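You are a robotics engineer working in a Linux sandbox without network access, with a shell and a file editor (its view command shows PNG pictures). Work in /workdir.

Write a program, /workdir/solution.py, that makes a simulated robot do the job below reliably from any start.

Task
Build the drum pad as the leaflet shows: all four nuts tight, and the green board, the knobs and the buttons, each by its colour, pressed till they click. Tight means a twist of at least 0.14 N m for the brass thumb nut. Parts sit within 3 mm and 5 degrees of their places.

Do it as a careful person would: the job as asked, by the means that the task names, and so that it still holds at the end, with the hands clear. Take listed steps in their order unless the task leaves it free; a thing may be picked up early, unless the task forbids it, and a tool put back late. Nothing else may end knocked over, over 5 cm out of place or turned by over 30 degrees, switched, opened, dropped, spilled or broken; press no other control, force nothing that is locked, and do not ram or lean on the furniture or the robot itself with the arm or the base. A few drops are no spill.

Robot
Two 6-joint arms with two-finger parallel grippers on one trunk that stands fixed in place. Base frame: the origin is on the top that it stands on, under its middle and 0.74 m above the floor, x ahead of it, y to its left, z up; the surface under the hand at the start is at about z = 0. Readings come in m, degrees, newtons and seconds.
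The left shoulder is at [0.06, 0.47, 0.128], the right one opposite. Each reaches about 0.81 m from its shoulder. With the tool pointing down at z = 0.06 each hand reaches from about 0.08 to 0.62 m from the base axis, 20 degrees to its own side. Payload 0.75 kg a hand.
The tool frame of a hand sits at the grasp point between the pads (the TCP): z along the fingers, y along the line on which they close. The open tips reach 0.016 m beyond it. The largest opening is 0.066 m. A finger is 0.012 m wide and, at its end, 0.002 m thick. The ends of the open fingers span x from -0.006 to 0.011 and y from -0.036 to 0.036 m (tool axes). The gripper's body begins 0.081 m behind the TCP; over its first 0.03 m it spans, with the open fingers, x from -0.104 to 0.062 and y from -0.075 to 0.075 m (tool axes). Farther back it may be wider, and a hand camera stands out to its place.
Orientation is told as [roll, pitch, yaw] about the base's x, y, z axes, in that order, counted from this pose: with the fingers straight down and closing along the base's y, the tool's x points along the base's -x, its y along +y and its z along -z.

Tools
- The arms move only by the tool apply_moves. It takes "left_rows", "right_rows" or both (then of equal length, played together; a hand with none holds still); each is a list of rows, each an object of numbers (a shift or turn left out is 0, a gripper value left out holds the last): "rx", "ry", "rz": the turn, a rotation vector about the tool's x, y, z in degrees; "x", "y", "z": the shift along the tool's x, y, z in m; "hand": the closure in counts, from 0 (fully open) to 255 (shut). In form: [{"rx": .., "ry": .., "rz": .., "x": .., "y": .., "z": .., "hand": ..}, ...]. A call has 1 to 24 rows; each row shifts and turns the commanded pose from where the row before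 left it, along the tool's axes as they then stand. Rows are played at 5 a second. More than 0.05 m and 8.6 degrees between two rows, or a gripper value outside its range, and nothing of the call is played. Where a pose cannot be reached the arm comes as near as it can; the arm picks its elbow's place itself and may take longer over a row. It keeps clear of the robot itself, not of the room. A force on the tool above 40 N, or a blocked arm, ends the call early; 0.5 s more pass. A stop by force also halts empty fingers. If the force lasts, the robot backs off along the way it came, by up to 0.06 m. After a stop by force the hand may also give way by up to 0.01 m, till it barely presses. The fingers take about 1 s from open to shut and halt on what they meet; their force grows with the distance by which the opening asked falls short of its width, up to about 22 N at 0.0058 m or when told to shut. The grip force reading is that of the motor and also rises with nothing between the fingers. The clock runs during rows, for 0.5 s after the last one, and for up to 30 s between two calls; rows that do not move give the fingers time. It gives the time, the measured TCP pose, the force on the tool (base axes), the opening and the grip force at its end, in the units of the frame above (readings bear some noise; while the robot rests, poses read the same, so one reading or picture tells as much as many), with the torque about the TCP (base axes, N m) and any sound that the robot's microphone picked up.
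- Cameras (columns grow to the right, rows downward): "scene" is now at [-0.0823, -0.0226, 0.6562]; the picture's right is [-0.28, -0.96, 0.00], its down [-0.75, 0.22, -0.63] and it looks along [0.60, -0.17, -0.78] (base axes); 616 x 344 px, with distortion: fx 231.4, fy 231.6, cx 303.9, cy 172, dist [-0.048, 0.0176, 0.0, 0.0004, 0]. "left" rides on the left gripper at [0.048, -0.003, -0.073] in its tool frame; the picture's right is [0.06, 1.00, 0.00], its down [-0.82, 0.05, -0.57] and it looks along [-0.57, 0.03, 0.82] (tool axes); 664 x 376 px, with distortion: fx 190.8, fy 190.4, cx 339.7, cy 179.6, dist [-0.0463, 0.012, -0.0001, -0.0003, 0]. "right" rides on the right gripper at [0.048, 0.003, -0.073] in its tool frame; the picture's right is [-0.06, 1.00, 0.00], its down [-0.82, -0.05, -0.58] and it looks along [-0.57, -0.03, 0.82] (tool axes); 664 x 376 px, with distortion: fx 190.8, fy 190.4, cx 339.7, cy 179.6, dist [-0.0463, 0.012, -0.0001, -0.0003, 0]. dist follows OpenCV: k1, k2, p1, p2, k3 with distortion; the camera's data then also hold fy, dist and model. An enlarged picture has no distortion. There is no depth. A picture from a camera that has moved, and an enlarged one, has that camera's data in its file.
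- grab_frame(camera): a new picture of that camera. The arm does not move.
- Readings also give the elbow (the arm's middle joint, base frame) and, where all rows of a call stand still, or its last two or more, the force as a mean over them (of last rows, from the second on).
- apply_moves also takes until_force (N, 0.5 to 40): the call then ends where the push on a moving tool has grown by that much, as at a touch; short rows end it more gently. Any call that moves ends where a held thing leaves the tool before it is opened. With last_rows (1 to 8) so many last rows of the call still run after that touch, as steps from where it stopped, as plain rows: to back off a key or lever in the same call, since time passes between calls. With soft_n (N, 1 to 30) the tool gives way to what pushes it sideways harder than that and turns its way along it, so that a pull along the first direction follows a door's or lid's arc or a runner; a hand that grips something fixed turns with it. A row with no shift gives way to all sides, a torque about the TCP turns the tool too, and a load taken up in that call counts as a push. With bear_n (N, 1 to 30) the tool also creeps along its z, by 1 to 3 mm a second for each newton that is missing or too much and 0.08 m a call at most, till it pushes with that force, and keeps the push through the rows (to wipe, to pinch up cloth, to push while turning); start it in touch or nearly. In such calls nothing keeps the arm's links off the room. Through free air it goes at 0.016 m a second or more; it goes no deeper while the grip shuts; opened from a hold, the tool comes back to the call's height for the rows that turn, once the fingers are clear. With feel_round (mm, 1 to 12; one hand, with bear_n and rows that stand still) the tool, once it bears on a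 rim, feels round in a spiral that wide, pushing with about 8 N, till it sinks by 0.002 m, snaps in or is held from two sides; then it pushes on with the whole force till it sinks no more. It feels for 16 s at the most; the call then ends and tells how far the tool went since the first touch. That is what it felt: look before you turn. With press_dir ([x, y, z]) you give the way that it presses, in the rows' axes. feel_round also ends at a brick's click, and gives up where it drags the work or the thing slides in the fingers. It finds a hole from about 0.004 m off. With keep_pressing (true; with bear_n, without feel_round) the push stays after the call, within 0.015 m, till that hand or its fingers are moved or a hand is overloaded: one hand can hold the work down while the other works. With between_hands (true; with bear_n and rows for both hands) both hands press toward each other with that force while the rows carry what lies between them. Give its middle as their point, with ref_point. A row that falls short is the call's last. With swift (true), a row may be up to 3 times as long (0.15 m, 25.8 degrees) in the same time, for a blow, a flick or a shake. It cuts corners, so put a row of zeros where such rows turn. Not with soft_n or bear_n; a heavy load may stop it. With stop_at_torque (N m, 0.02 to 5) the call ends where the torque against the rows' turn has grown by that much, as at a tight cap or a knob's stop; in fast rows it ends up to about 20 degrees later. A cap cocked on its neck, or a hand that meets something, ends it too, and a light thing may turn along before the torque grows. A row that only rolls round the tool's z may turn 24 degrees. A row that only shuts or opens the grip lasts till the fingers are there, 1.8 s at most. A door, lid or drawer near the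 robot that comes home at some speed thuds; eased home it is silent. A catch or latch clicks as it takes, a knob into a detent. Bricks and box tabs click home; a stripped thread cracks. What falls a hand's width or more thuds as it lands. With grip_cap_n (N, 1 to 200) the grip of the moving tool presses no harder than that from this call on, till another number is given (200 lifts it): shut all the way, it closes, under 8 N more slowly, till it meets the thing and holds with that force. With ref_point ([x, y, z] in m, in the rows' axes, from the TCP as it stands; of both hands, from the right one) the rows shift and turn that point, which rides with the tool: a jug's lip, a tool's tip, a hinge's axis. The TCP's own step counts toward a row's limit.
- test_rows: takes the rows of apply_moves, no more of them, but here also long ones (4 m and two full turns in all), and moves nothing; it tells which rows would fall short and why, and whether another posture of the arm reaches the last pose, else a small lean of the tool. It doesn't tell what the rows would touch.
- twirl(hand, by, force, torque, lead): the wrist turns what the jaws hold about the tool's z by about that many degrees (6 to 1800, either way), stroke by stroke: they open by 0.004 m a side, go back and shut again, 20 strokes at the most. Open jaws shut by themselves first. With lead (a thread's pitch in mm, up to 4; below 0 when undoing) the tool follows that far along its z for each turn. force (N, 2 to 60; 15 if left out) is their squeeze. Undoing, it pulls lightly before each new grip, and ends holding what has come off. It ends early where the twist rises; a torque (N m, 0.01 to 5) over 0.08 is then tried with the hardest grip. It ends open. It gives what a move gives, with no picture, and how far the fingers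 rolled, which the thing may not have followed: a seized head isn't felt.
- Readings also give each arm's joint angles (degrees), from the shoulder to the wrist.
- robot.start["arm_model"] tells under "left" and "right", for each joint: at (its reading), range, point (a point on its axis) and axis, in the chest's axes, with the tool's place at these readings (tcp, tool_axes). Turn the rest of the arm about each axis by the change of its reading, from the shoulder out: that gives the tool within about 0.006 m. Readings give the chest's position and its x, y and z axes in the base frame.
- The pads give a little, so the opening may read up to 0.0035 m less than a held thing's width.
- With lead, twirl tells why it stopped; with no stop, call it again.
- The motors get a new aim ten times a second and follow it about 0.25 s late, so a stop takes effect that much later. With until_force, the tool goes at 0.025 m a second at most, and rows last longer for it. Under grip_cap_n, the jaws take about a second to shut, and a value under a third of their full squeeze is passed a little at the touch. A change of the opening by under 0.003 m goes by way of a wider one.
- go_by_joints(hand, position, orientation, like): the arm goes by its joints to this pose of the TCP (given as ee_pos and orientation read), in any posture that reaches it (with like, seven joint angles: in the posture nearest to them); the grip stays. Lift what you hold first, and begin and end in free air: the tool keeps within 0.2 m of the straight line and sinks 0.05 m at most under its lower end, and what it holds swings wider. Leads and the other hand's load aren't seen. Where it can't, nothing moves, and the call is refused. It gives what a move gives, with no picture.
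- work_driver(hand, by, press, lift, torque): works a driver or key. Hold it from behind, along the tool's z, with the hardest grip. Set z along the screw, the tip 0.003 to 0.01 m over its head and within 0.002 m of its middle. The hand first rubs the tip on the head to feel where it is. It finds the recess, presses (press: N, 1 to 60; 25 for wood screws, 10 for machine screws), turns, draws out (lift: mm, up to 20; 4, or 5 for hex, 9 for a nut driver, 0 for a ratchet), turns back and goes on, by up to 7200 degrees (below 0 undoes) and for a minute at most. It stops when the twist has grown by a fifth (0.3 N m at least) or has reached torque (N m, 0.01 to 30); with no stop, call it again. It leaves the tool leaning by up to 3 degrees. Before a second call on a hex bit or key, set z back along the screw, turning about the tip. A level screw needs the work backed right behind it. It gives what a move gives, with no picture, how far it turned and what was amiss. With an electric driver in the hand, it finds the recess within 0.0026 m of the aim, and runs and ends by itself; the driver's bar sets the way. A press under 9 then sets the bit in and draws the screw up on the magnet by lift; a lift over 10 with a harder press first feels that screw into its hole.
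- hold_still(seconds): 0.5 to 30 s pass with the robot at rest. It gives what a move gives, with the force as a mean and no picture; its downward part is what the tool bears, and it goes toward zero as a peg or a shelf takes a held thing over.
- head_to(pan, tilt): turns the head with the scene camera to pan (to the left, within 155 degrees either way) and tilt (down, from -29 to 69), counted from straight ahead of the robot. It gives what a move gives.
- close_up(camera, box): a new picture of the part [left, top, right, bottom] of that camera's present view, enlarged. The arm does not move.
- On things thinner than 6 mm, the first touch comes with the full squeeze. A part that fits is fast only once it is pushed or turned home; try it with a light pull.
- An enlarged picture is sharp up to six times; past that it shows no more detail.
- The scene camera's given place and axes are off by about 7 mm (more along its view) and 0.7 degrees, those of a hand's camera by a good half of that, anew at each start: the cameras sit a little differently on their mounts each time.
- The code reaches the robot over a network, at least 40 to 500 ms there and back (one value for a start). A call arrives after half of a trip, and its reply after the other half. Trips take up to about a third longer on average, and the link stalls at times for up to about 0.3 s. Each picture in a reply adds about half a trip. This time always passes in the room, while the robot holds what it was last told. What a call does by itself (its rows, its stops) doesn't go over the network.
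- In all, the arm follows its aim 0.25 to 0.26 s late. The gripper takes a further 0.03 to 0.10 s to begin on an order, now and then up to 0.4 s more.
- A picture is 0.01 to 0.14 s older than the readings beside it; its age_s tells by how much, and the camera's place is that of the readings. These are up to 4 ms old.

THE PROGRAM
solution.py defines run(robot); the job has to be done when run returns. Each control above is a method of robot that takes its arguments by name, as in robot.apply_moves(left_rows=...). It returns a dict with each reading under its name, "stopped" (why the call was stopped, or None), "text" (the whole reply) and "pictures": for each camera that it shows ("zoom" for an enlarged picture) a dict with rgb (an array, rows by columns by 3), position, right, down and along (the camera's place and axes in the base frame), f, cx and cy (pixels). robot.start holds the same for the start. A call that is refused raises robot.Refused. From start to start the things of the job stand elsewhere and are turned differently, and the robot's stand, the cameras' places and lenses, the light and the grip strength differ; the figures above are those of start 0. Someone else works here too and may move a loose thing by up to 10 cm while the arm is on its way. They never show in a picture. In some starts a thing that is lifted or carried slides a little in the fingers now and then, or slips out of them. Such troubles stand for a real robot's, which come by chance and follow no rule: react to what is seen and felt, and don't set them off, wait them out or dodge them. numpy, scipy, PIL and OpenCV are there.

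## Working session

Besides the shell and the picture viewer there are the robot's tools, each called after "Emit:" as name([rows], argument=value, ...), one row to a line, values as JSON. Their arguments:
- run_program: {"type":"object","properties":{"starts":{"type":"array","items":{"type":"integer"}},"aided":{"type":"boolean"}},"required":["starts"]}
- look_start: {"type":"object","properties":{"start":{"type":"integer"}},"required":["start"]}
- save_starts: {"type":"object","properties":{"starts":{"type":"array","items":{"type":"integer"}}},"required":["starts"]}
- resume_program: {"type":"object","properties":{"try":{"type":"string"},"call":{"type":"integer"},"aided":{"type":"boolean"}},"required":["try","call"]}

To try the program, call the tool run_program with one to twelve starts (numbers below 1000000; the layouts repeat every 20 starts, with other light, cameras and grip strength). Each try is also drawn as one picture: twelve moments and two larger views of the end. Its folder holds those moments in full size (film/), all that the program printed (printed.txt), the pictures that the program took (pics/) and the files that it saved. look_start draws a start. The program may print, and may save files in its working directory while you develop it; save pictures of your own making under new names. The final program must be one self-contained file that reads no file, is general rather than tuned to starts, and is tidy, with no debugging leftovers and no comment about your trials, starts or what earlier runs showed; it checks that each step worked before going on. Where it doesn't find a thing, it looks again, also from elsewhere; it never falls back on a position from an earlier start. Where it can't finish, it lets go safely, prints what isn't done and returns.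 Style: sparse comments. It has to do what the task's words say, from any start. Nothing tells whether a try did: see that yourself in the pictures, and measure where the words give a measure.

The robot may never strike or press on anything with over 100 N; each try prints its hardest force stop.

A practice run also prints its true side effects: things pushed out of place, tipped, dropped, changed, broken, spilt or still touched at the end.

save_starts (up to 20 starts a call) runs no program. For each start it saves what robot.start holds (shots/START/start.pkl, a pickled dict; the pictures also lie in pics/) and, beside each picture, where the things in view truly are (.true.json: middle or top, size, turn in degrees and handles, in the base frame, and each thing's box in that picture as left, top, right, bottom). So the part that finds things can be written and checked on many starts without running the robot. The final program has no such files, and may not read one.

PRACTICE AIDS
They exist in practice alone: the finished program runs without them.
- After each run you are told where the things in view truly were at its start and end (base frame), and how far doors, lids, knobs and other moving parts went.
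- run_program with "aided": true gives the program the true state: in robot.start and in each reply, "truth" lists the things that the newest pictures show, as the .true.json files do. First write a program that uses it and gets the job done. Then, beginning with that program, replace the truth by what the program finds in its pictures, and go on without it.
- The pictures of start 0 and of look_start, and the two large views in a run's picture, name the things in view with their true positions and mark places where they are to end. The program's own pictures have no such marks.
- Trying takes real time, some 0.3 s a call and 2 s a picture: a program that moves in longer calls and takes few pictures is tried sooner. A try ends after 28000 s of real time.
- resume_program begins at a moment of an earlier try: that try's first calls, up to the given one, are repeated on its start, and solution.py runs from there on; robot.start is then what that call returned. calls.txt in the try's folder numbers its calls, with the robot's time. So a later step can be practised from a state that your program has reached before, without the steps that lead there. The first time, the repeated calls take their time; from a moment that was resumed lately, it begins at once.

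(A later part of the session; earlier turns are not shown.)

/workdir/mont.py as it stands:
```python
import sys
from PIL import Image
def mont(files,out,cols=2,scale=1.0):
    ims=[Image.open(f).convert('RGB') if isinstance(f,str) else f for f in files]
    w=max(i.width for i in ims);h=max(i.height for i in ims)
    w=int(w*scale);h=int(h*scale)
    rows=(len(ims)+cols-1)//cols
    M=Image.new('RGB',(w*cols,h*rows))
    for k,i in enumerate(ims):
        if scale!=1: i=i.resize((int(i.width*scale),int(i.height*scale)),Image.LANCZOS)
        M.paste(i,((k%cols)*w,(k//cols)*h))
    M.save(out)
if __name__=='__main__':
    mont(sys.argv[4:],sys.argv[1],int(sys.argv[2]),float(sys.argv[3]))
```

```bash
cd /workdir; cat src/e_parts.py; cat src/f_bench.py; grep -n "def hand_points" -A22 src/*.py | cut -d- -f3- | cut -c1-170
```

```text
# ---------------------------------------------------------------- the loose parts, in mm

RED, GREEN, BLUE, YELLOW = (0, 1, 0.4), (-0.1, -1, 0.3), (-0.3, 0.2, -1), (0, -0.15, 1)
BRASS, PURPLE, DARK_PURPLE = (-0.35, 0, 1), (0, 1, -0.6), (-0.3, 1, -0.6)


def button_shape(tone):
    e = ring(0, 0, 10.2, 0, tone, up=-1, crease=True) + ring(0, 0, 11.8, 2.7, tone, up=-1) + flank(0, 0, 11.8, 3, 11.8, 15, tone, 7)
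    e += ring(0, 0, 14.55, 16.1, tone, up=-1, crease=True) + flank(0, 0, 14.55, 17, 14.55, 22, tone, 3)
    e += ring(0, 0, 14.55, 22.85, tone) + ring(0, 0, 10.77, 24.3, DARKER, crease=True) + ring(0, 0, 10.25, 26.8, ANY)
    return e + block(0, 0, (10.2,), 0, 26.8) + block(0, 0, (11.8,), 2.7, 16.5) + block(0, 0, (14.55,), 16.1, 22.85)


def nut_shape():
    e = ring(0, 0, 5.8, 0, BRASS, up=-1, crease=True, n=20) + flank(0, 0, 5.8, 0, 5.8, 4, BRASS, 3)
    e += ring(0, 0, 10.66, 4.7, BRASS, up=-1) + flank(0, 0, 10.66, 5, 10.66, 12, BRASS, 5) + ring(0, 0, 10.66, 12.2, BRASS)
    e += ring(0, 0, 10.05, 3.9, ANY, up=-1, crease=True) + ring(0, 0, 10.05, 13, ANY, crease=True)
    e += ring(0, 0, 3.38, 13, LIGHTER, out=-1, crease=True) + ring(0, 0, 2.8, 0, LIGHTER, -1, -1, crease=True)
    return e + block(0, 0, (5.8,), 0, 13) + block(0, 0, (10.66,), 4.45, 12.2)


def knob_shape():
    e = ring(0, 0, 10.46, 0, DARKER, up=-1) + flank(0, 0, 10.5, 0, 10.5, 16, DARKER, 8)
    e += ring(0, 0, 4, 0, LIGHTER, -1, -1, crease=True) + ring(0, 0, 10.35, 0, ANY, -1, -1, crease=True)
    return e + ring(0, 0, 9.23, 16.56, LIGHTER, crease=True) + block(0, 0, (10.4,), 0, 15) + block(0, 0, (9.2,), 0, 16.5)


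def speaker_shape():
    e = ring(0, 0, 19.9, 0, ANY, up=-1, n=40, weight=0.3) + ring(0, 0, 20, 2.6, ANY, n=40, crease=True)
    e += ring(0, 0, 11, 6.5, DARKER, up=-1) + flank(0, 0, 11, 7, 11, 15, DARKER)
    e += ring(0, 0, 11, 14.9, LIGHTER, up=-1) + ring(0, 0, 11, 15.6, ANY)
    return e + block(0, 0, (10.9,), 0, 15.5) + block(0, 0, (19.9,), 0, 2.4)


def battery_shape():
    e = block(0, 0, (12.6, 23.6), 0.3, 16.1)
    for s in (1, -1):
        e += line((-12.6, s * 12.5, 16.5), (12.6, s * 12.5, 16.5), EZ, -s * EY, DARK_PURPLE, crease=True)
        for t in (1, -1):
            z = 8.25 + t * 7.9
            e += line((-12.6, s * 23.65, z), (12.6, s * 23.65, z), t * EZ, s * EY, PURPLE)
            e += line((s * 12.8, -12, z), (s * 12.8, 12, z), t * EZ, s * EX, ANY)
            e += line((t * 13.1, s * 12.5, 0), (t * 13.1, s * 12.5, 16.5), t * EX, -s * EY, DARK_PURPLE, crease=True)
            e += line((t * 12.65, s * 23.65, 0), (t * 12.65, s * 23.65, 16.5), t * EX, s * EY, PURPLE)
            for end in (1, -1):
                e += line((s * 12.65, end * 12.5, z), (s * 12.65, end * 24, z), t * EZ, s * EX, PURPLE)
    return e


def board_shape():
    e = oblong(0, 0, 16.05, 66.1, 1.5, GREEN, trim=3) + oblong(0, 0, 16.05, 66.1, 0, GREEN, up=-1, trim=3)
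    for s in (1, -1):
        e += ring(0, s * 31, 2.64, 1.5, ANY, out=-1, n=12) + cuboid(0, s * 52.1, 6.35, 6.4, 1.5, 8.8, ANY)
        e += flank(0, s * 52.1, 3, 16, 3, 41, ANY, 8) + ring(0, s * 52.1, 2.1, 42.6, ANY, n=10, crease=True)
        e += block(0, s * 52.1, (3,), 9, 42.6)
    return e + cuboid(0, 0, 9.84, 16.85, 1.5, 14.2, ANY) + block(0, 0, (16, 66), 0, 1.5)


def tinted(first, last, chroma):
    """A test for Lab colours with a hue from first to last degrees and at least that chroma."""
    def test(lab):
        hue = np.degrees(np.arctan2(lab[..., 2], lab[..., 1]))
        return ((hue - first) % 360 < last - first) & (np.hypot(lab[..., 1], lab[..., 2]) > chroma)
    return test


def grey(lab):
    return np.clip((24 - np.hypot(lab[..., 1], lab[..., 2])) / 20, 0, 1)


class Kind:
    """A kind of part, with its origin in the middle of its underside.

    grips lists the width between the fingers, the hand's turn about the part (None: any) and the point held.
    cues lists the tones (None: its colour) and radii of the spots by which it stands out.
    colour tests its pixels, and coloured is the share of them that should pass.
    rests lists the tilts at which it lies still; folds is how many turns of it look alike (0: all).
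    A part that is hued is fitted to the edges of its own colour alone.
    """

    def __init__(self, name, count, shape, height, grips, cues, colour, coloured=0.75, rests=(0,), folds=0, hued=False, slab=Edges()):
        self.name, self.count, self.rests, self.folds = name, count, rests, folds
        self.shape, self.plain, self.blocks = shape, shape if hued else shape.plain(), shape.blocks + slab.blocks
        self.grips = [(width * MM, turn, np.array(point) * MM) for width, turn, point in grips]
        self.cues, self.colour, self.coloured, self.middle = cues, colour, coloured, EZ * height / 2 * MM
        rim = np.array([heading(a) for a in np.arange(12) * 30 * DEG])
        box = np.array([(x, y, 0) for x in (-1, 0, 1) for y in np.linspace(-1, 1, 5)])
        self.hulls = [np.vstack([apply(B, (rim * half[0] if len(half) == 2 else box * half) + s * half[-1] * EZ)
                                 for s in (1, -1)]) for B, half in self.blocks]
        self.corners = np.vstack(self.hulls + [2 * self.middle])
        self.radius = np.linalg.norm(self.corners - self.middle, axis=1).max()
        self.grain = np.sqrt(self.radius / 0.012) * 0.5 * MM

    def height(self, R):
        """How high its middle is when it lies on something, turned by R."""
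        return -((self.corners - self.middle) @ R[2]).min()

    def at(self, R, middle):
        return frame(R, middle - R @ self.middle)

    def tipped(self, T, angle):
        return [self.at(rot(heading(a) * angle) @ T[:3, :3], apply(T, self.middle)) for a in np.arange(6) * 60 * DEG]

    def attitudes(self, tilt):
        """Rotations with a tilt in degrees, so closely spaced that a fit can start from one of them."""
        span = 2 * np.pi / (self.folds or 1)
        n = int(span * (1 if self.folds else 0.7 * np.sin(tilt * DEG)) * self.radius / (5 * self.grain)) + 1
        axes = [heading(a * DEG) for a in range(0, 360, 60)] if self.folds and tilt not in self.rests else [EY]
        return [turn_z(span * k / n) @ rot(axis * tilt * DEG) for k in range(n) for axis in axes]


def button_kind(name, count, tone, *hues):
    return Kind(name + " button", count, button_shape(tone), 28, [(29, None, (0, 0, 21))], [(None, 13), (tone, 13)], tinted(*hues),
                rests=(0, 78, 180))


YELLOW_BUTTON, GREEN_BUTTON = button_kind("yellow", 2, YELLOW, 62, 110, 11), button_kind("green", 1, GREEN, 115, 185, 14)
RED_BUTTON, BLUE_BUTTON = button_kind("red", 2, RED, 0, 50, 22), button_kind("blue", 1, BLUE, 262, 293, 15)
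NUT = Kind("nut", 4, nut_shape(), 13, [(22, None, (0, 0, 8.5))], [(BRASS, 9), (DARKER, 2.7)], tinted(50, 150, 5), rests=(0, 90, 180))
KNOB = Kind("knob", 2, knob_shape(), 17, [(21, None, (0, 0, 10))], [(None, 10), (DARKER, 9), (BLUE, 10)], grey, 0.55, (0, 90, 180))
SPEAKER = Kind("speaker", 1, speaker_shape(), 16, [(22, None, (0, 0, 12.5)), (40, None, (0, 0, 2))],
               [(None, 17), (DARKER, 8), (BLUE, 17), (LIGHTER, 15)], grey, 0.45, (0, 124, 180))
BATTERY = Kind("battery", 1, battery_shape(), 16.5, [(26, 90, (0, 0, 13.5)), (48, 0, (0, 0, 13.5))], [(None, 27)],
               tinted(288, 350, 10), 0.38, (0, 90), 2, hued=True)
BOARD = Kind("board", 1, board_shape(), 43, [(20, 90, (0, 0, 9.5)), (34, 0, (0, 0, 9.5))], [(None, 55)],
             tinted(115, 185, 12), 0.42, folds=2)
PLATE = Kind("plate", 1, plate_shape(), 15, [(21, 90, (30, 0, 10.5))], [(None, 80), (DARKER, 20)], grey, 0.45,
             folds=1, slab=block(0, 0, (80, 100), 0, PLATE_THICK))
KINDS = [PLATE, BOARD, GREEN_BUTTON, RED_BUTTON, BLUE_BUTTON, BATTERY, SPEAKER, YELLOW_BUTTON, KNOB, NUT]


class Part:
    """merit tells how well it explained its picture. in_hand is its pose in the tool's frame while it is held."""

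    def __init__(self, kind, pose, merit=0.0):
        self.kind, self.pose, self.merit = kind, pose, merit
        self.in_hand, self.examined, self.placed, self.failures = None, False, False, 0

    @property
    def middle(self):
        return apply(self.pose, self.kind.middle)

    @property
    def tilt(self):
        return angle_between(self.pose[:3, 2], EZ)

    def blocks(self):
        return [(self.pose @ B, half) for B, half in self.kind.blocks]

    def overlaps(self, other):
        inside = min(distance(self.blocks(), other.middle), distance(other.blocks(), self.middle))
        return inside < 0.005 or norm(self.middle - other.middle) < 0.015


# ---------------------------------------------------------------- what stands on the bench

class Trouble(Exception):
    """A step didn't work out."""


def distance(blocks, X):
    """How far each point is from the nearest of the boxes and drums; negative inside."""
    nearest = np.full(X.shape[:-1], 1.0)
    for B, half in blocks:
        a = (X - B[:3, 3]) @ B[:3, :3]
        if len(half) == 2:
            a = np.stack([np.hypot(a[..., 0], a[..., 1]), a[..., 2]], -1)
        d = np.abs(a) - half
        nearest = np.minimum(nearest, np.linalg.norm(np.maximum(d, 0), axis=-1) + np.minimum(d.max(-1), 0))
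    return nearest


def within(blocks, X, margin):
    """Those of the blocks that may come within a margin of the points."""
    apart = spatial.distance.cdist([B[:3, 3] for B, _ in blocks], X.reshape(-1, 3)).min(1)
    return [b for b, d in zip(blocks, apart) if d < b[1].sum() + margin]


@cache
def hand_points(width):
    """Points on the fingers, the gripper's body and its camera, and the extra berth that each needs."""
    points = [(x, s * (width / 2 / MM + thick), 16 - t, 0.05 * t) for t in (0, 6, 13, 21, 31, 45, 62, 80)
              for x in (-2 - 0.35 * t, 3.7, 9.5 + 0.2 * t) for s in (1, -1) for thick in (0, 2 + 0.4 * t)]
    points += [(x, y, z, 8) for x in np.linspace(-104, 62, 6) for y in np.linspace(-75, 75, 5) for z in (-81, -135)
               if z == -81 or abs(y) == 75 or x in (-104, 62)]
    points += [(x, y, -62, 6) for x in (36, 64) for y in (-22, 22)] + [(0, 0, -200, 60)]
    points = np.array(points) * MM
    return points[:, :3], points[:, 3]


class Bench:
    """The landmarks, the fixed obstacles and the parts. base, case and lid are the poses of the robot,
    the case and the fitted plate. blanks are finds that came to nothing at a close look. strayed is
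    the kind of a part that may have come to lie anywhere, also in or on the case."""

    def __init__(self, shoulders):
        self.shoulders = shoulders
        self.stand = block(0, 0, (30,), 0, 500).at(frame(turn_y(-11 * DEG))) + block(0, 0, (58,), 0, 25)
        for x, y, _ in np.array(shoulders) / MM:
            self.stand += block(x, y, (104,), 0, 14) + block(x, y, (66,), 0, 150)
        self.base, self.case, self.lid, self.parts = np.eye(4), np.eye(4), None, []
        self.clutter, self.sounds, self.blanks, self.strayed = np.zeros((0, 3)), [], [], None
        self.arrange()
        self.floors, self.walls = self.floors[:1], self.stand.blocks

    def arrange(self):
        """Takes up new poses of the robot, the case or the plate."""
        leaflet = block(0, 0, (8, 213), 0, 305).at(frame(turn_y(29 * DEG), (0.2, 0, 0)))
        floors = block(0, 0, (2000, 2000), -500, 0.15) + block(0, 0, np.add(MAT_HALF, 4), -50, MAT_TOP + 0.15)
        floors += block(0, 0, (80, 100), 0, CASE_FLOOR + 0.15).at(self.case)
        case, lid, self.decoys = case_outside().at(self.case), Edges(), []
        if self.lid is None:
            self.work, self.decoys = case + case_inside().at(self.case), (battery_bay() + speaker_ring()).at(self.case).blocks
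        else:
            self.work, lid = Edges(blocks=case.blocks) + PLATE.shape.at(self.lid), Edges(blocks=PLATE.blocks).at(self.lid)
            self.decoys = lid.blocks[:1]
        studs = sum((block(x, y, (2.6,), 0, STUD_TOP) for x, y in STUDS), Edges()).at(self.case)
        self.landmarks = mat_shape() + self.work
        self.floors, self.walls = (floors + lid).blocks, (self.stand.at(self.base) + leaflet + battens() + case + studs + lid).blocks

    def move_case(self, pose, lid_change):
        for part in self.parts:
            if part.placed:
                part.pose = pose @ inv(self.case) @ part.pose
        self.case, self.lid = pose, None if self.lid is None else lid_change @ self.lid
        self.arrange()

    def level(self, point):
        """The height of what lies under a point."""
        return max(B[2, 3] + half[2] for B, half in self.floors if (np.abs(apply(inv(B), point))[:2] < half[:2]).all())

    def over_case(self, point, margin):
        return all(np.abs(apply(inv(self.case), point)[:2]) < np.array([0.08, 0.1]) + margin)

    def loose(self, kind=None):
        return [part for part in self.parts if not part.placed and part.in_hand is None and kind in (None, part.kind)]

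    def forget(self, part):
        self.parts = [other for other in self.parts if other is not part]

    def lose(self, part):
        """A part that fell is first sought right under where it was missed."""
        foot = np.r_[part.middle[:2], max(self.level(part.middle), CASE_TOP * MM * self.over_case(part.middle, 0))]
        part.pose, part.in_hand, part.examined = frame(part.pose[:3, :3], foot), None, False

    def discount(self, part):
        self.forget(part)
        self.blanks.append(part)

    def in_reach(self, point):
        return min(norm((apply(self.base, shoulder) - point)[:2]) for shoulder in self.shoulders) < 0.72 and point[0] < 0.33

    def take_in(self, seen):
        """Adds parts that were just seen, and drops the records that they outdate. Those on the case wait for a close look."""
        self.parts = [old for old in self.parts if old not in self.loose() or not any(map(old.overlaps, seen))]
        for kind in {part.kind for part in seen}:
            new = [part.middle for part in seen if part.kind is kind]
            stale = [old for old in self.loose(kind) if not self.over_case(old.middle, 0)]
            room = kind.count - len(new) - sum(part.kind is kind and part not in self.loose() for part in self.parts)
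            for old in sorted(stale, key=lambda old: -np.linalg.norm(new - old.middle, axis=1).min())[max(room, 0):]:
                self.forget(old)
        self.parts += seen

    def listen(self, reply):
        for row in reply["text"].splitlines():
            if row.startswith("heard:"):
                self.sounds += [sound.strip() for sound in row[6:].split(",")]
        return reply

    def part_blocks(self, without=()):
        return [b for part in self.parts if part not in without for b in part.blocks()]

    def obstacles(self, *without):
        return self.floors + self.walls + self.part_blocks(without)

    def sight(self):
        return self.landmarks + Edges(blocks=self.part_blocks())
src/f_bench.py:28:def hand_points(width):
    """Points on the fingers, the gripper's body and its camera, and the extra berth that each needs."""
    points = [(x, s * (width / 2 / MM + thick), 16 - t, 0.05 * t) for t in (0, 6, 13, 21, 31, 45, 62, 80)
              for x in (-2 - 0.35 * t, 3.7, 9.5 + 0.2 * t) for s in (1, -1) for thick in (0, 2 + 0.4 * t)]
    points += [(x, y, z, 8) for x in np.linspace(-104, 62, 6) for y in np.linspace(-75, 75, 5) for z in (-81, -135)
               if z == -81 or abs(y) == 75 or x in (-104, 62)]
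    points += [(x, y, -62, 6) for x in (36, 64) for y in (-22, 22)] + [(0, 0, -200, 60)]
    points = np.array(points) * MM
    return points[:, :3], points[:, 3]


class Bench:
    """The landmarks, the fixed obstacles and the parts. base, case and lid are the poses of the robot,
    the case and the fitted plate. blanks are finds that came to nothing at a close look. strayed is
    the kind of a part that may have come to lie anywhere, also in or on the case."""

    def __init__(self, shoulders):
        self.shoulders = shoulders
        self.stand = block(0, 0, (30,), 0, 500).at(frame(turn_y(-11 * DEG))) + block(0, 0, (58,), 0, 25)
        for x, y, _ in np.array(shoulders) / MM:
            self.stand += block(x, y, (104,), 0, 14) + block(x, y, (66,), 0, 150)
        self.base, self.case, self.lid, self.parts = np.eye(4), np.eye(4), None, []
        self.clutter, self.sounds, self.blanks, self.strayed = np.zeros((0, 3)), [], [], None
```

```bash
cd /workdir; cat src/d_kit.py; grep -h "stopped in row" runs/031_start173/say.txt | grep -v STOPPED | cut -c1-150 | head -8;  n=$(grep -n "DROP battery" runs/031_start184/say.txt | cut -d: -f1); sed -n "$n,\$p" runs/031_start184/say.txt | grep -v "  at \|STOPPED\|note$\| look " | head -12 | cut -c1-200
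```

```text
# ---------------------------------------------------------------- the kit, in mm

MAT_TOP, CASE_FLOOR, CASE_TOP, LID_LEVEL, STUD_TOP, PLATE_THICK = 9.3, 20.3, 54.3, 54.9, 66.3, 3.0
MAT_HALF = (166.5, 336.6)
WOOD = (0, 0.6, 1)
STUDS = [(65, -85), (-65, -85), (-65, 85), (65, 85)]
SHAFTS = [(36, 52), (36, -52)]
BUTTON_HOLES = [(x, y) for x in (-5, -47) for y in (44, 0, -44)]


def place(x, y, z, yaw=0.0):
    return frame(turn_z(yaw * DEG), np.array([x, y, z]) * MM)


def mat_shape():
    return oblong(0.3, 0, *MAT_HALF, 8.3, (0, -0.3, -1), step=8, trim=10)


def battens():
    """The strips on which the board and the plate lie ready."""
    return sum((block(135.5, s * 46 - 231, (20, 2.5), 0, 15.3) + block(0, s * 68 + 232, (67, 3.3), 0, 21) for s in (1, -1)), Edges())


def case_outside():
    e = oblong(0, 0, 79.6, 99.66, CASE_TOP, WOOD, step=4)
    for s in (1, -1):
        e += block(s * 75, 0, (4.7, 99.7), 9, CASE_TOP) + block(0, s * 95, (79.7, 4.7), 9, CASE_TOP)
        for t in (1, -1):
            e += block(s * 62.2, t * 82.2, (8, 8), 9, CASE_TOP)
    return e


def case_front():
    """The front wall and its name plate, which stay in sight when the top plate is on."""
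    e = line((-79.6, -99, 21.4), (-79.6, 99, 21.4), -EX, -EZ, WOOD, step=4, crease=True)
    for s in (1, -1):
        e += line((-79.6, s * 99.5, 22), (-79.6, s * 99.5, 48), -EX, s * EY, WOOD, step=2, crease=True)
        e += line((-79.6, s * 35.3, 31), (-79.6, s * 35.3, 43), -EX, s * EY, LIGHTER, step=1, crease=True)
        e += line((-79.6, -35, 36.85 + s * 5.9), (-79.6, 35, 36.85 + s * 5.9), -EX, s * EZ, LIGHTER, crease=True)
    return e


def case_inside():
    e = oblong(0, 0, 70.2, 90.27, CASE_TOP, LIGHTER, out=-1, crease=True, trim=18, step=5)
    for s in (1, -1):
        e += oblong(36.1, s * 58, 13.2, 4.2, 27.15, LIGHTER)
        for t in (1, -1):
            corner = (s * 54.2, t * 74.27, CASE_TOP)
            e += line((s * 54.2, t * 90.27, CASE_TOP), corner, EZ, -s * EX, LIGHTER, crease=True)
            e += line((s * 70.2, t * 74.27, CASE_TOP), corner, EZ, -t * EY, LIGHTER, crease=True)
    e += ring(-29.85, 40, 23.7, 26.25, LIGHTER, n=48) + ring(-29.85, 40, 21.38, 26.25, LIGHTER, out=-1, n=48)
    return e + oblong(-29.85, -37.9, 16.33, 27.23, 27.15, LIGHTER) + oblong(-29.85, -37.9, 14.2, 25.1, 27.15, LIGHTER, out=-1)


def battery_bay():
    return sum((block(-29.85 + s * 15.25, -37.9, (1.2, 27.2), 20, 27.3) + block(-29.85, -37.9 + s * 26.15, (16.3, 1.2), 20, 27.3)
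                for s in (1, -1)), Edges())


def speaker_ring():
    return sum((block(22.4, 0, (1.6, 6.5), 20, 26.4).at(place(-29.85, 40, 0, a)) for a in range(0, 360, 30)), Edges())


def plate_shape():
    e = oblong(30, 0, 10.46, 25.44, 15.1, DARKER) + oblong(30, 0, 10.46, 25.44, PLATE_THICK, DARKER, up=-1)
    for z, up in ((PLATE_THICK, 1), (0, -1)):
        e += oblong(0, 0, 80, 100, z, LIGHTER, up=up, trim=6, step=4)
        for holes, radius, n in ((STUDS, 3.13, 12), (SHAFTS, 4.2, 12), (BUTTON_HOLES, 12.0, 28)):
            for x, y in holes:
                e += ring(x, y, radius, z, LIGHTER, up, -1, n)
    return e + block(30, 0, (10.46, 25.44), PLATE_THICK, 15.1)


def finger_shape(width):
    """The outline of the finger ends as the hand's own camera sees it."""
    e, t = Edges(), np.linspace(0.06, 1, 14)[:, None]
    for s in (1, -1):
        y = s * width / 2 / MM
        for a, b, wall in (((9.0, y, 16), (15.3, y + s * 12.6, -14), s * EY),
                           ((8.7, y, 16), (-1.3, y, 16), EZ),
                           ((-1.6, y, 16), (-12.1, y + s * 2.9, -14), -EX)):
            a, b = np.array(a), np.array(b)
            e += Edges.of((a + t * (b - a)) * MM, unit(b - a), unit([48, 0, -89]), wall, DARKER, crease=True)
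    return e
186 292    > apply_moves stops so far: 1, the hardest at 51 N | stopped in row 1 (left hand): the force on the tool passed its limit at 51 N (the read
201 314    > apply_moves stops so far: 2, the hardest at 51 N | stopped in row 1 (left hand): the force on the tool passed its limit at 48 N (the read
239 375    > apply_moves stops so far: 3, the hardest at 51 N | stopped in row 1 (left hand): the force on the tool passed its limit at 42 N (the read
268 420    > apply_moves stops so far: 4, the hardest at 51 N | stopped in row 1 (left hand): the force on the tool passed its limit at 48 N (the read
297 465    > apply_moves stops so far: 5, the hardest at 51 N | stopped in row 1 (left hand): the force on the tool passed its limit at 46 N (the read
312 488    > apply_moves stops so far: 6, the hardest at 51 N | stopped in row 1 (left hand): the force on the tool passed its limit at 50 N (the read
356 557    > apply_moves stops so far: 7, the hardest at 51 N | stopped in row 1 (left hand): the force on the tool passed its limit at 49 N (the read
394 619    > apply_moves stops so far: 8, the hardest at 51 N | stopped in row 5 (left hand): the force on the tool passed its limit at 40 N (the read
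116 188 DROP battery [37.9 -60.5 105.3]
118 191 TROUBLE the battery slipped out
118 191 ===== battery 1
122 198 case 0.89 [0.0 -0.0 0.0 -0.0 -0.0 -0.0] 0.98 [-0.4 -0.0 0.0 0.0 -0.0 -0.1]
131 208 examine battery 0.64 [43.6 -70.2 43.7] 86.02 ERR[-1.4 -1.2 1.7] tilt 86/93 foot 28 True
131 208 grip battery 21.52 ('right', 1, -40, np.float64(3.141592653589793), np.float64(9.6), 0.006) [68.0 52.9 60.3 -34.2 96.7 134.6]
134 217 examine battery 0.35 [43.6 -70.2 43.7] 86.02 ERR[-1.4 -1.2 1.7] tilt 86/93 foot 28 True
136 223 case 0.89 [-0.0 -0.0 0.0 -0.0 -0.0 -0.0] 0.98 [-0.4 -0.0 0.0 0.0 -0.0 -0.1]
142 223 note battery 0.56 [ 42. -69.  46.] 86,
145 234 examine battery 0.67 [50.9 -63.0 30.3] 90.34 ERR[5.9 6.0 -11.7] tilt 90/93 foot 28 True
145 234 grip battery inf None None
145 234 TROUBLE the battery can't be reached
```

```bash
cd /workdir; n=$(grep -n "===== battery 0" runs/031_start173/say.txt | cut -d: -f1); sed -n "$n,\$p" runs/031_start173/say.txt | grep -v "  at \|stops so far: [0-9]*, the hardest at [0-9]* N$\|STOPPED\|note$\| look " | head -62 | cut -c1-180; grep -h "grip plate" runs/02[5-9]*/say.txt runs/03*/say.txt | awk '{print $7,$8}' | sort | uniq -c
```

```text
127 198 ===== battery 0
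127 198 grip battery 2.63 ('right', 0, 10, np.float64(4.71238898038469), np.float64(0.2), 0.012) [19.4 37.2 82.3 6.9 49.2 -13.1]
131 206 examine battery 0.70 [161.6 -330.1 8.4] 91.23 ERR[-0.4 5.9 -8.6] tilt 91/0 foot 9 False
131 206 grip battery inf None None
131 206 TROUBLE the battery can't be reached
131 206 ===== battery 1
135 214 case 0.88 [0.0 0.0 0.0 0.0 -0.0 -0.0] 0.97 [-0.5 -0.2 0.0 0.0 -0.0 -0.1]
141 214 note battery 0.74 [ 171. -341.    7.] 1,
141 214 grip battery 2.85 ('right', 0, 10, np.float64(4.71238898038469), np.float64(0.2), 0.012) [19.7 37.2 82.3 6.1 49.1 -12.4]
144 224 examine battery 0.77 [161.4 -336.7 18.2] 0.64 ERR[-0.6 -0.7 1.2] tilt 0/0 foot 9 False
144 224 grip battery 0.25 ('right', 0, 10, np.float64(4.71238898038469), np.float64(0.2), 0.012) [20.8 36.1 82.2 5.4 51.9 -10.7]
146 229 closed 24.80 [-0.7 0.2 1.1 -0.0 0.0 0.1]
148 231 hold 0.79 0.79 [-0.5 -0.2 0.4 0.5 -0.5 0.3] [2.2 -0.1 13.5] 24.80 ERR[-0.8 -0.0 1.1] tilt 0/0 foot 47
148 231 way in 0.13 [59.7 47.2 60.1 9.6 63.9 -34.1]
151 237 hold 0.79 0.79 [0.1 0.1 -0.0 0.0 0.2 0.0] [2.4 -0.0 13.2] 24.80 ERR[-0.8 0.5 -0.4] tilt 0/1 foot 41
153 241   creep [0.6 -0.2 -1.7] miss [0.9 -0.6 -0.3]
154 242   creep [-0.9 0.6 0.3] miss [0.2 -0.5 -0.5]
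155 244   creep [-0.2 0.5 0.5] miss [-0.4 -0.3 -0.7]
156 245   creep [0.4 0.3 0.7] miss [-0.5 -0.3 -1.0]
157 245 aimed [-0.5 -0.3 7.5 -0.0 -0.0 0.2] ERR[-0.8 0.5 0.3] tilt 0/1 foot 28
158 247   creep [0.5 0.3 -4.2] miss [-0.3 0.4 2.7]
159 249   creep [0.3 -0.4 -7.5] miss [0.6 1.9 5.6]
162 251 hold 0.79 0.79 [-0.1 0.1 0.0 -0.2 -0.1 -0.0] [2.4 -0.0 13.2] 24.80 ERR[-0.6 -0.3 -0.1] tilt 0/1 foot 37
164 255   creep [0.4 -1.4 -3.5] miss [-0.0 -1.1 -1.2]
165 256   creep [0.0 1.1 1.2] miss [0.8 0.0 0.8]
166 257   creep [-0.8 -0.0 -0.8] miss [0.4 0.1 0.4]
167 259   creep [-0.4 -0.1 -0.4] miss [-0.0 0.0 0.4]
168 259 aimed [-0.0 0.0 8.9 0.3 0.1 -0.0] ERR[-0.3 0.8 -0.2] tilt 0/1 foot 29
169 261   creep [0.0 -0.0 -5.7] miss [-0.1 -0.0 -0.6]
170 262   creep [0.1 0.0 -4.1] miss [-0.2 0.7 1.6]
173 265 seated 0.69 0.69 [-0.3 -1.1 1.5 -1.2 -0.5 -0.0] ERR[-0.7 -1.0 1.4] tilt 1/0 foot 21
173 265 ===== placed battery
173 265 ===== top plate 0
173 265 grip plate 10.26 ('left', 0, 0, np.float64(4.71238898038469), np.float64(8.0), 0.012) [-31.3 21.4 103.6 -2.3 53.7 54.7]
177 276 examine plate 0.87 [-0.2 232.9 29.0] 0.33 ERR[-0.2 0.9 0.0] tilt 0/0 foot 21 True
177 276 grip plate 8.30 ('left', 0, 0, np.float64(4.71238898038469), np.float64(8.0), 0.012) [-31.1 21.0 103.4 -2.2 53.7 54.7]
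179 282 closed 21.20 [-0.0 -0.2 1.2 0.0 -0.0 -0.4]
181 284 hold 0.88 0.88 [0.2 -0.0 0.6 0.2 -0.2 -0.5] [3.4 -0.0 13.9] 21.20 ERR[-0.5 0.9 0.1] tilt 0/0 foot 58
181 284 way in inf False
181 284 way down 20.56 0.00 0.26 [-104.9 241.2 34.0] [-45.4 4.1 127.7 -2.2 46.7 32.0]
185 291   creep [0.0 0.0 -6.4] miss [0.6 -1.0 3.6]
186 292    > apply_moves stops so far: 1, the hardest at 51 N | stopped in row 1 (left hand): the force on the tool passed its limit at 51 N (the readings are from after the stop);
187 294 grip plate 8.28 ('left', 0, 0, np.float64(4.71238898038469), np.float64(8.0), 0.012) [-45.1 4.0 127.4 -2.9 47.4 32.4]
191 297 examine plate 0.85 [-136.5 240.1 20.8] 7.29 ERR[-0.5 0.1 -0.2] tilt 7/7 foot 2 True
191 297 grip plate 8.82 ('left', 0, 0, np.float64(4.71238898038469), np.float64(8.0), 0.012) [-50.7 -0.2 131.0 5.9 43.5 20.9]
193 304   creep [0.8 0.6 -1.6] miss [-0.1 -0.2 -0.0]
194 305 closed 21.20 [0.2 0.3 -0.1 -0.0 -0.0 -0.1]
196 307 hold 0.85 0.85 [0.2 -0.1 0.4 0.2 -0.2 -0.1] [3.0 -0.0 12.4] 21.20 ERR[-1.1 0.3 -0.4] tilt 7/7 foot 41
196 307 way in inf False
196 307 way down 20.34 0.00 0.29 [-104.9 241.4 32.5] [-45.4 4.2 127.7 -2.2 46.5 32.1]
200 313   creep [0.0 0.0 -5.8] miss [0.3 -0.5 4.9]
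201 314    > apply_moves stops so far: 2, the hardest at 51 N | stopped in row 1 (left hand): the force on the tool passed its limit at 48 N (the readings are from after the stop);
202 316 grip plate 8.27 ('left', 0, 0, np.float64(4.71238898038469), np.float64(8.0), 0.012) [-45.4 3.5 127.5 -2.8 47.4 32.6]
206 320 examine plate 0.85 [-137.6 239.3 20.5] 7.32 ERR[-0.6 0.3 -0.5] tilt 7/7 foot 2 True
206 320 grip plate 8.82 ('left', 0, 0, np.float64(4.71238898038469), np.float64(8.0), 0.012) [-51.2 -0.1 130.9 6.0 43.5 20.8]
208 326   creep [1.0 0.2 -1.7] miss [-0.1 0.5 -0.1]
209 327 closed 21.20 [0.1 0.3 -0.1 0.3 0.3 -0.1]
211 329 hold 0.85 0.85 [0.3 -0.0 0.1 0.1 -0.2 -0.1] [3.0 0.0 12.2] 21.20 ERR[-0.9 0.3 -1.3] tilt 6/7 foot 42
211 329 way in inf False
211 329 way down 20.34 0.00 0.54 [-104.9 241.5 32.9] [-45.4 4.2 127.7 -2.2 46.6 32.1]
214 333 DROP plate [-135.7 239.9 52.0]
216 336 TROUBLE the plate slipped out
     16 0, -5,
     65 0, 0,
     27 0, 10,
     34 0, 15,
      2 0, 20,
     12 0, 25,
     59 0, 5,
```

```bash
cd /workdir; cat tmp/q5.py; cat dev.py | head -60; ls runs/031_start173/*.pkl | head -20; grep "DROP\|note [a-z]\|examine\|=====" runs/031_start173/say.txt | head -24 | cut -c1-150
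```

```text
import sys,re,time;sys.path.insert(0,'/workdir')
import dev
from dev import *
for a in sys.argv[1:]:
    run,n=a.split(':');run=run.replace('_','_start');n=int(n)
    L=Log(run);job=loadjob(run,n);b=job.bench;b.arrange()
    v=[v for k,v in L.of('part') if k==n][0];kind=[k for k in KINDS if k.name==v['kind']][0];part=Part(kind,v['pose'])
    b.parts=[q for q in b.parts if q.in_hand is None and not(q.kind is kind and not q.placed)]+[part]
    seat=[s for s in SEATS if s not in job.filled][0]
    print(a,part.middle/MM,part.pose[:3,2]);dev._D.echo=True;t=time.time();best_grip(job.arms,part,seat);print(time.time()-t)
import glob,json,pickle,sys,os
from PIL import Image
from mont import mont
for _f in sorted(glob.glob('/workdir/src/*.py')): exec(compile(open(_f).read(),_f,'exec'))
np.set_printoptions(precision=2,suppress=True,linewidth=200)
def loadpic(base):
    d=json.load(open(base+'.json'));d['rgb']=np.array(Image.open(base+'.png').convert('RGB'));return Picture(d)
def rect(P,cam,z,x0,x1,y0,y1,s=5,grid=10):
    xs=np.arange(x1,x0,-1/s);ys=np.arange(y1,y0,-1/s)
    X=np.stack(list(np.meshgrid(xs,ys,indexing='ij'))+[np.full((len(xs),len(ys)),z)],-1)*MM
    im=sample(P.rgb,P.project(apply(inv(cam),X))).copy()
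    im=(255*(im/255.)**.7).astype(np.uint8)
    for x in range(int(np.ceil(x0/grid))*grid,int(x1),grid):
        for y in range(int(np.ceil(y0/grid))*grid,int(y1),grid):
            cv2.circle(im,(int((y1-y)*s),int((x1-x)*s)),1,(255,0,255) if x and y else (0,255,0),-1)
        cv2.putText(im,str(x),(0,int((x1-x)*s)+4),0,.4,(255,255,0),1)
    for y in range(int(np.ceil(y0/grid))*grid,int(y1),grid): cv2.putText(im,str(y),(int((y1-y)*s)-10,10),0,.35,(255,255,0),1)
    return Image.fromarray(im)
def draw(pic,shape,T,s=2,im=None,col=(255,0,255)):
    im=cv2.resize(pic.rgb,None,fx=s,fy=s,interpolation=cv2.INTER_CUBIC) if im is None else np.array(im)
    X,uv,n,_,_,_=traced(pic,shape,T)
    for p in uv: cv2.circle(im,tuple(int(round(v*16)) for v in (p+.5)*s-.5),12,col,-1,cv2.LINE_AA,4)
    return Image.fromarray(im)
def label(im,t):
    a=np.array(im);cv2.putText(a,t,(4,16),0,.55,(0,0,0),3);cv2.putText(a,t,(4,16),0,.55,(255,255,0),1);return Image.fromarray(a)
def tune(build,x,sig,reaches,verbose=True):
    """build(x)-> list of (pic, shape in camera frame with fixed topology); x dict."""
    keys=list(sig);x0=np.array([x[k] for k in keys],float);S=np.array([sig[k] for k in keys],float)
    for reach in reaches:
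        base=build(x);G=[]
        for pic,sh in base:
            s2=Edges(sh.table.copy(),sh.blocks);s2.table[:,16]=np.arange(len(sh.table))
            X,uv,n,sl,tone,idx=traced(pic,s2,np.eye(4));idx=idx.astype(int)
            r,w=nearest_edges(pic,uv,n,tone,reach) if len(idx) else (np.zeros(0),)*2
            G.append((idx,sl,r,w*sh.table[idx,16]/(1+(r/(.4*reach))**2)**2))
        J=[]
        for k in keys:
            y=dict(x);y[k]+=1e-4
            J.append(np.concatenate([((b.table[g[0],:3]-a.table[g[0],:3])*g[1]).sum(1)/1e-4 for (_,a),(_,b),g in zip(base,build(y),G)]))
        J=np.array(J).T;r=np.concatenate([g[2] for g in G]);w=np.concatenate([g[3] for g in G])/(.4*reach)**2
        cur=np.array([x[k] for k in keys])
        d=np.linalg.solve(J.T@(J*w[:,None])+np.diag(1/S**2),J.T@(w*r)-(cur-x0)/S**2)
        for k,v in zip(keys,d):x[k]+=v
    if verbose:print('rms',round(np.sqrt((w*r*r).sum()/w.sum()),2),'in',round(float((w*(.4*reach)**2).mean()),2))
    return x
U6=np.r_[[MM]*3,[DEG]*3]
exec(open('/workdir/dbg.py').read())
def entries(run):
    f=open(f'/workdir/runs/{run}/log.pkl','rb');out=[]
    while True:
        try:out.append(pickle.load(f))
        except Exception:return out
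class Log:
    def __init__(s,run):
        s.run=run;s.E=entries(run);s.start=s.E[0][2]
        files=[f[:-4] for f in sorted(glob.glob(f'/workdir/runs/{run}/pics/*.png'),key=lambda f:int(os.path.basename(f).split('_')[0]))]
        ns=[e[0] for e in s.E if e[1]=='call' and e[2] in('grab_frame','close_up')]
        files=[f for f in files if not os.path.basename(f).startswith('000_')]
        s.files=dict(zip(ns,files[len(files)-len(ns):] if len(files)>len(ns) else files));s.meta={e[0]:e[2] for e in s.E if e[1]=='pic'}
        s.calls={e[0]:e[2:] for e in s.E if e[1]=='call'}
runs/031_start173/check_0.pkl
runs/031_start173/check_127.pkl
runs/031_start173/check_131.pkl
runs/031_start173/check_173.pkl
runs/031_start173/check_216.pkl
runs/031_start173/check_372.pkl
runs/031_start173/check_394.pkl
runs/031_start173/check_423.pkl
runs/031_start173/check_44.pkl
runs/031_start173/check_498.pkl
runs/031_start173/check_664.pkl
runs/031_start173/check_74.pkl
runs/031_start173/check_82.pkl
runs/031_start173/check_94.pkl
runs/031_start173/log.pkl
0 0 ===== green board 0
15 10 note plate 0.88 [  1. 233.  27.] 0, knob 0.74 [ -39. -271.   22.] 2, knob 0.74 [  -6. -142.   17.] 2, battery 0.73 [ 171. -341.    8.] 1, board 
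39 61 examine board 0.71 [135.1 -230.7 38.5] 0.34 ERR[0.1 -0.7 0.5] tilt 0/0 foot 16 True
42 69 DROP board [133.5 -229.8 65.9]
44 72 ===== green board 1
57 91 examine board 0.72 [133.9 -229.7 38.4] 0.53 ERR[-0.1 -0.7 0.4] tilt 0/0 foot 16 True
74 116 ===== placed green board
82 128 ===== loudspeaker 0
85 132 examine speaker 0.74 [56.6 -173.7 17.3] 0.19 ERR[-0.4 0.3 0.3] tilt 0/0 foot 9 True
92 145 DROP speaker [20.9 -8.5 104.4]
94 148 ===== loudspeaker 1
104 155 note speaker 0.67 [-30.  -3.  41.] 11,
107 168 examine speaker 0.68 [-25.0 -2.1 33.2] 12.82 ERR[-0.0 -0.1 0.2] tilt 12/13 foot 20 True
127 198 ===== placed loudspeaker
127 198 ===== battery 0
131 206 examine battery 0.70 [161.6 -330.1 8.4] 91.23 ERR[-0.4 5.9 -8.6] tilt 91/0 foot 9 False
131 206 ===== battery 1
141 214 note battery 0.74 [ 171. -341.    7.] 1,
144 224 examine battery 0.77 [161.4 -336.7 18.2] 0.64 ERR[-0.6 -0.7 1.2] tilt 0/0 foot 9 False
173 265 ===== placed battery
173 265 ===== top plate 0
177 276 examine plate 0.87 [-0.2 232.9 29.0] 0.33 ERR[-0.2 0.9 0.0] tilt 0/0 foot 21 True
191 297 examine plate 0.85 [-136.5 240.1 20.8] 7.29 ERR[-0.5 0.1 -0.2] tilt 7/7 foot 2 True
206 320 examine plate 0.85 [-137.6 239.3 20.5] 7.32 ERR[-0.6 0.3 -0.5] tilt 7/7 foot 2 True
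```

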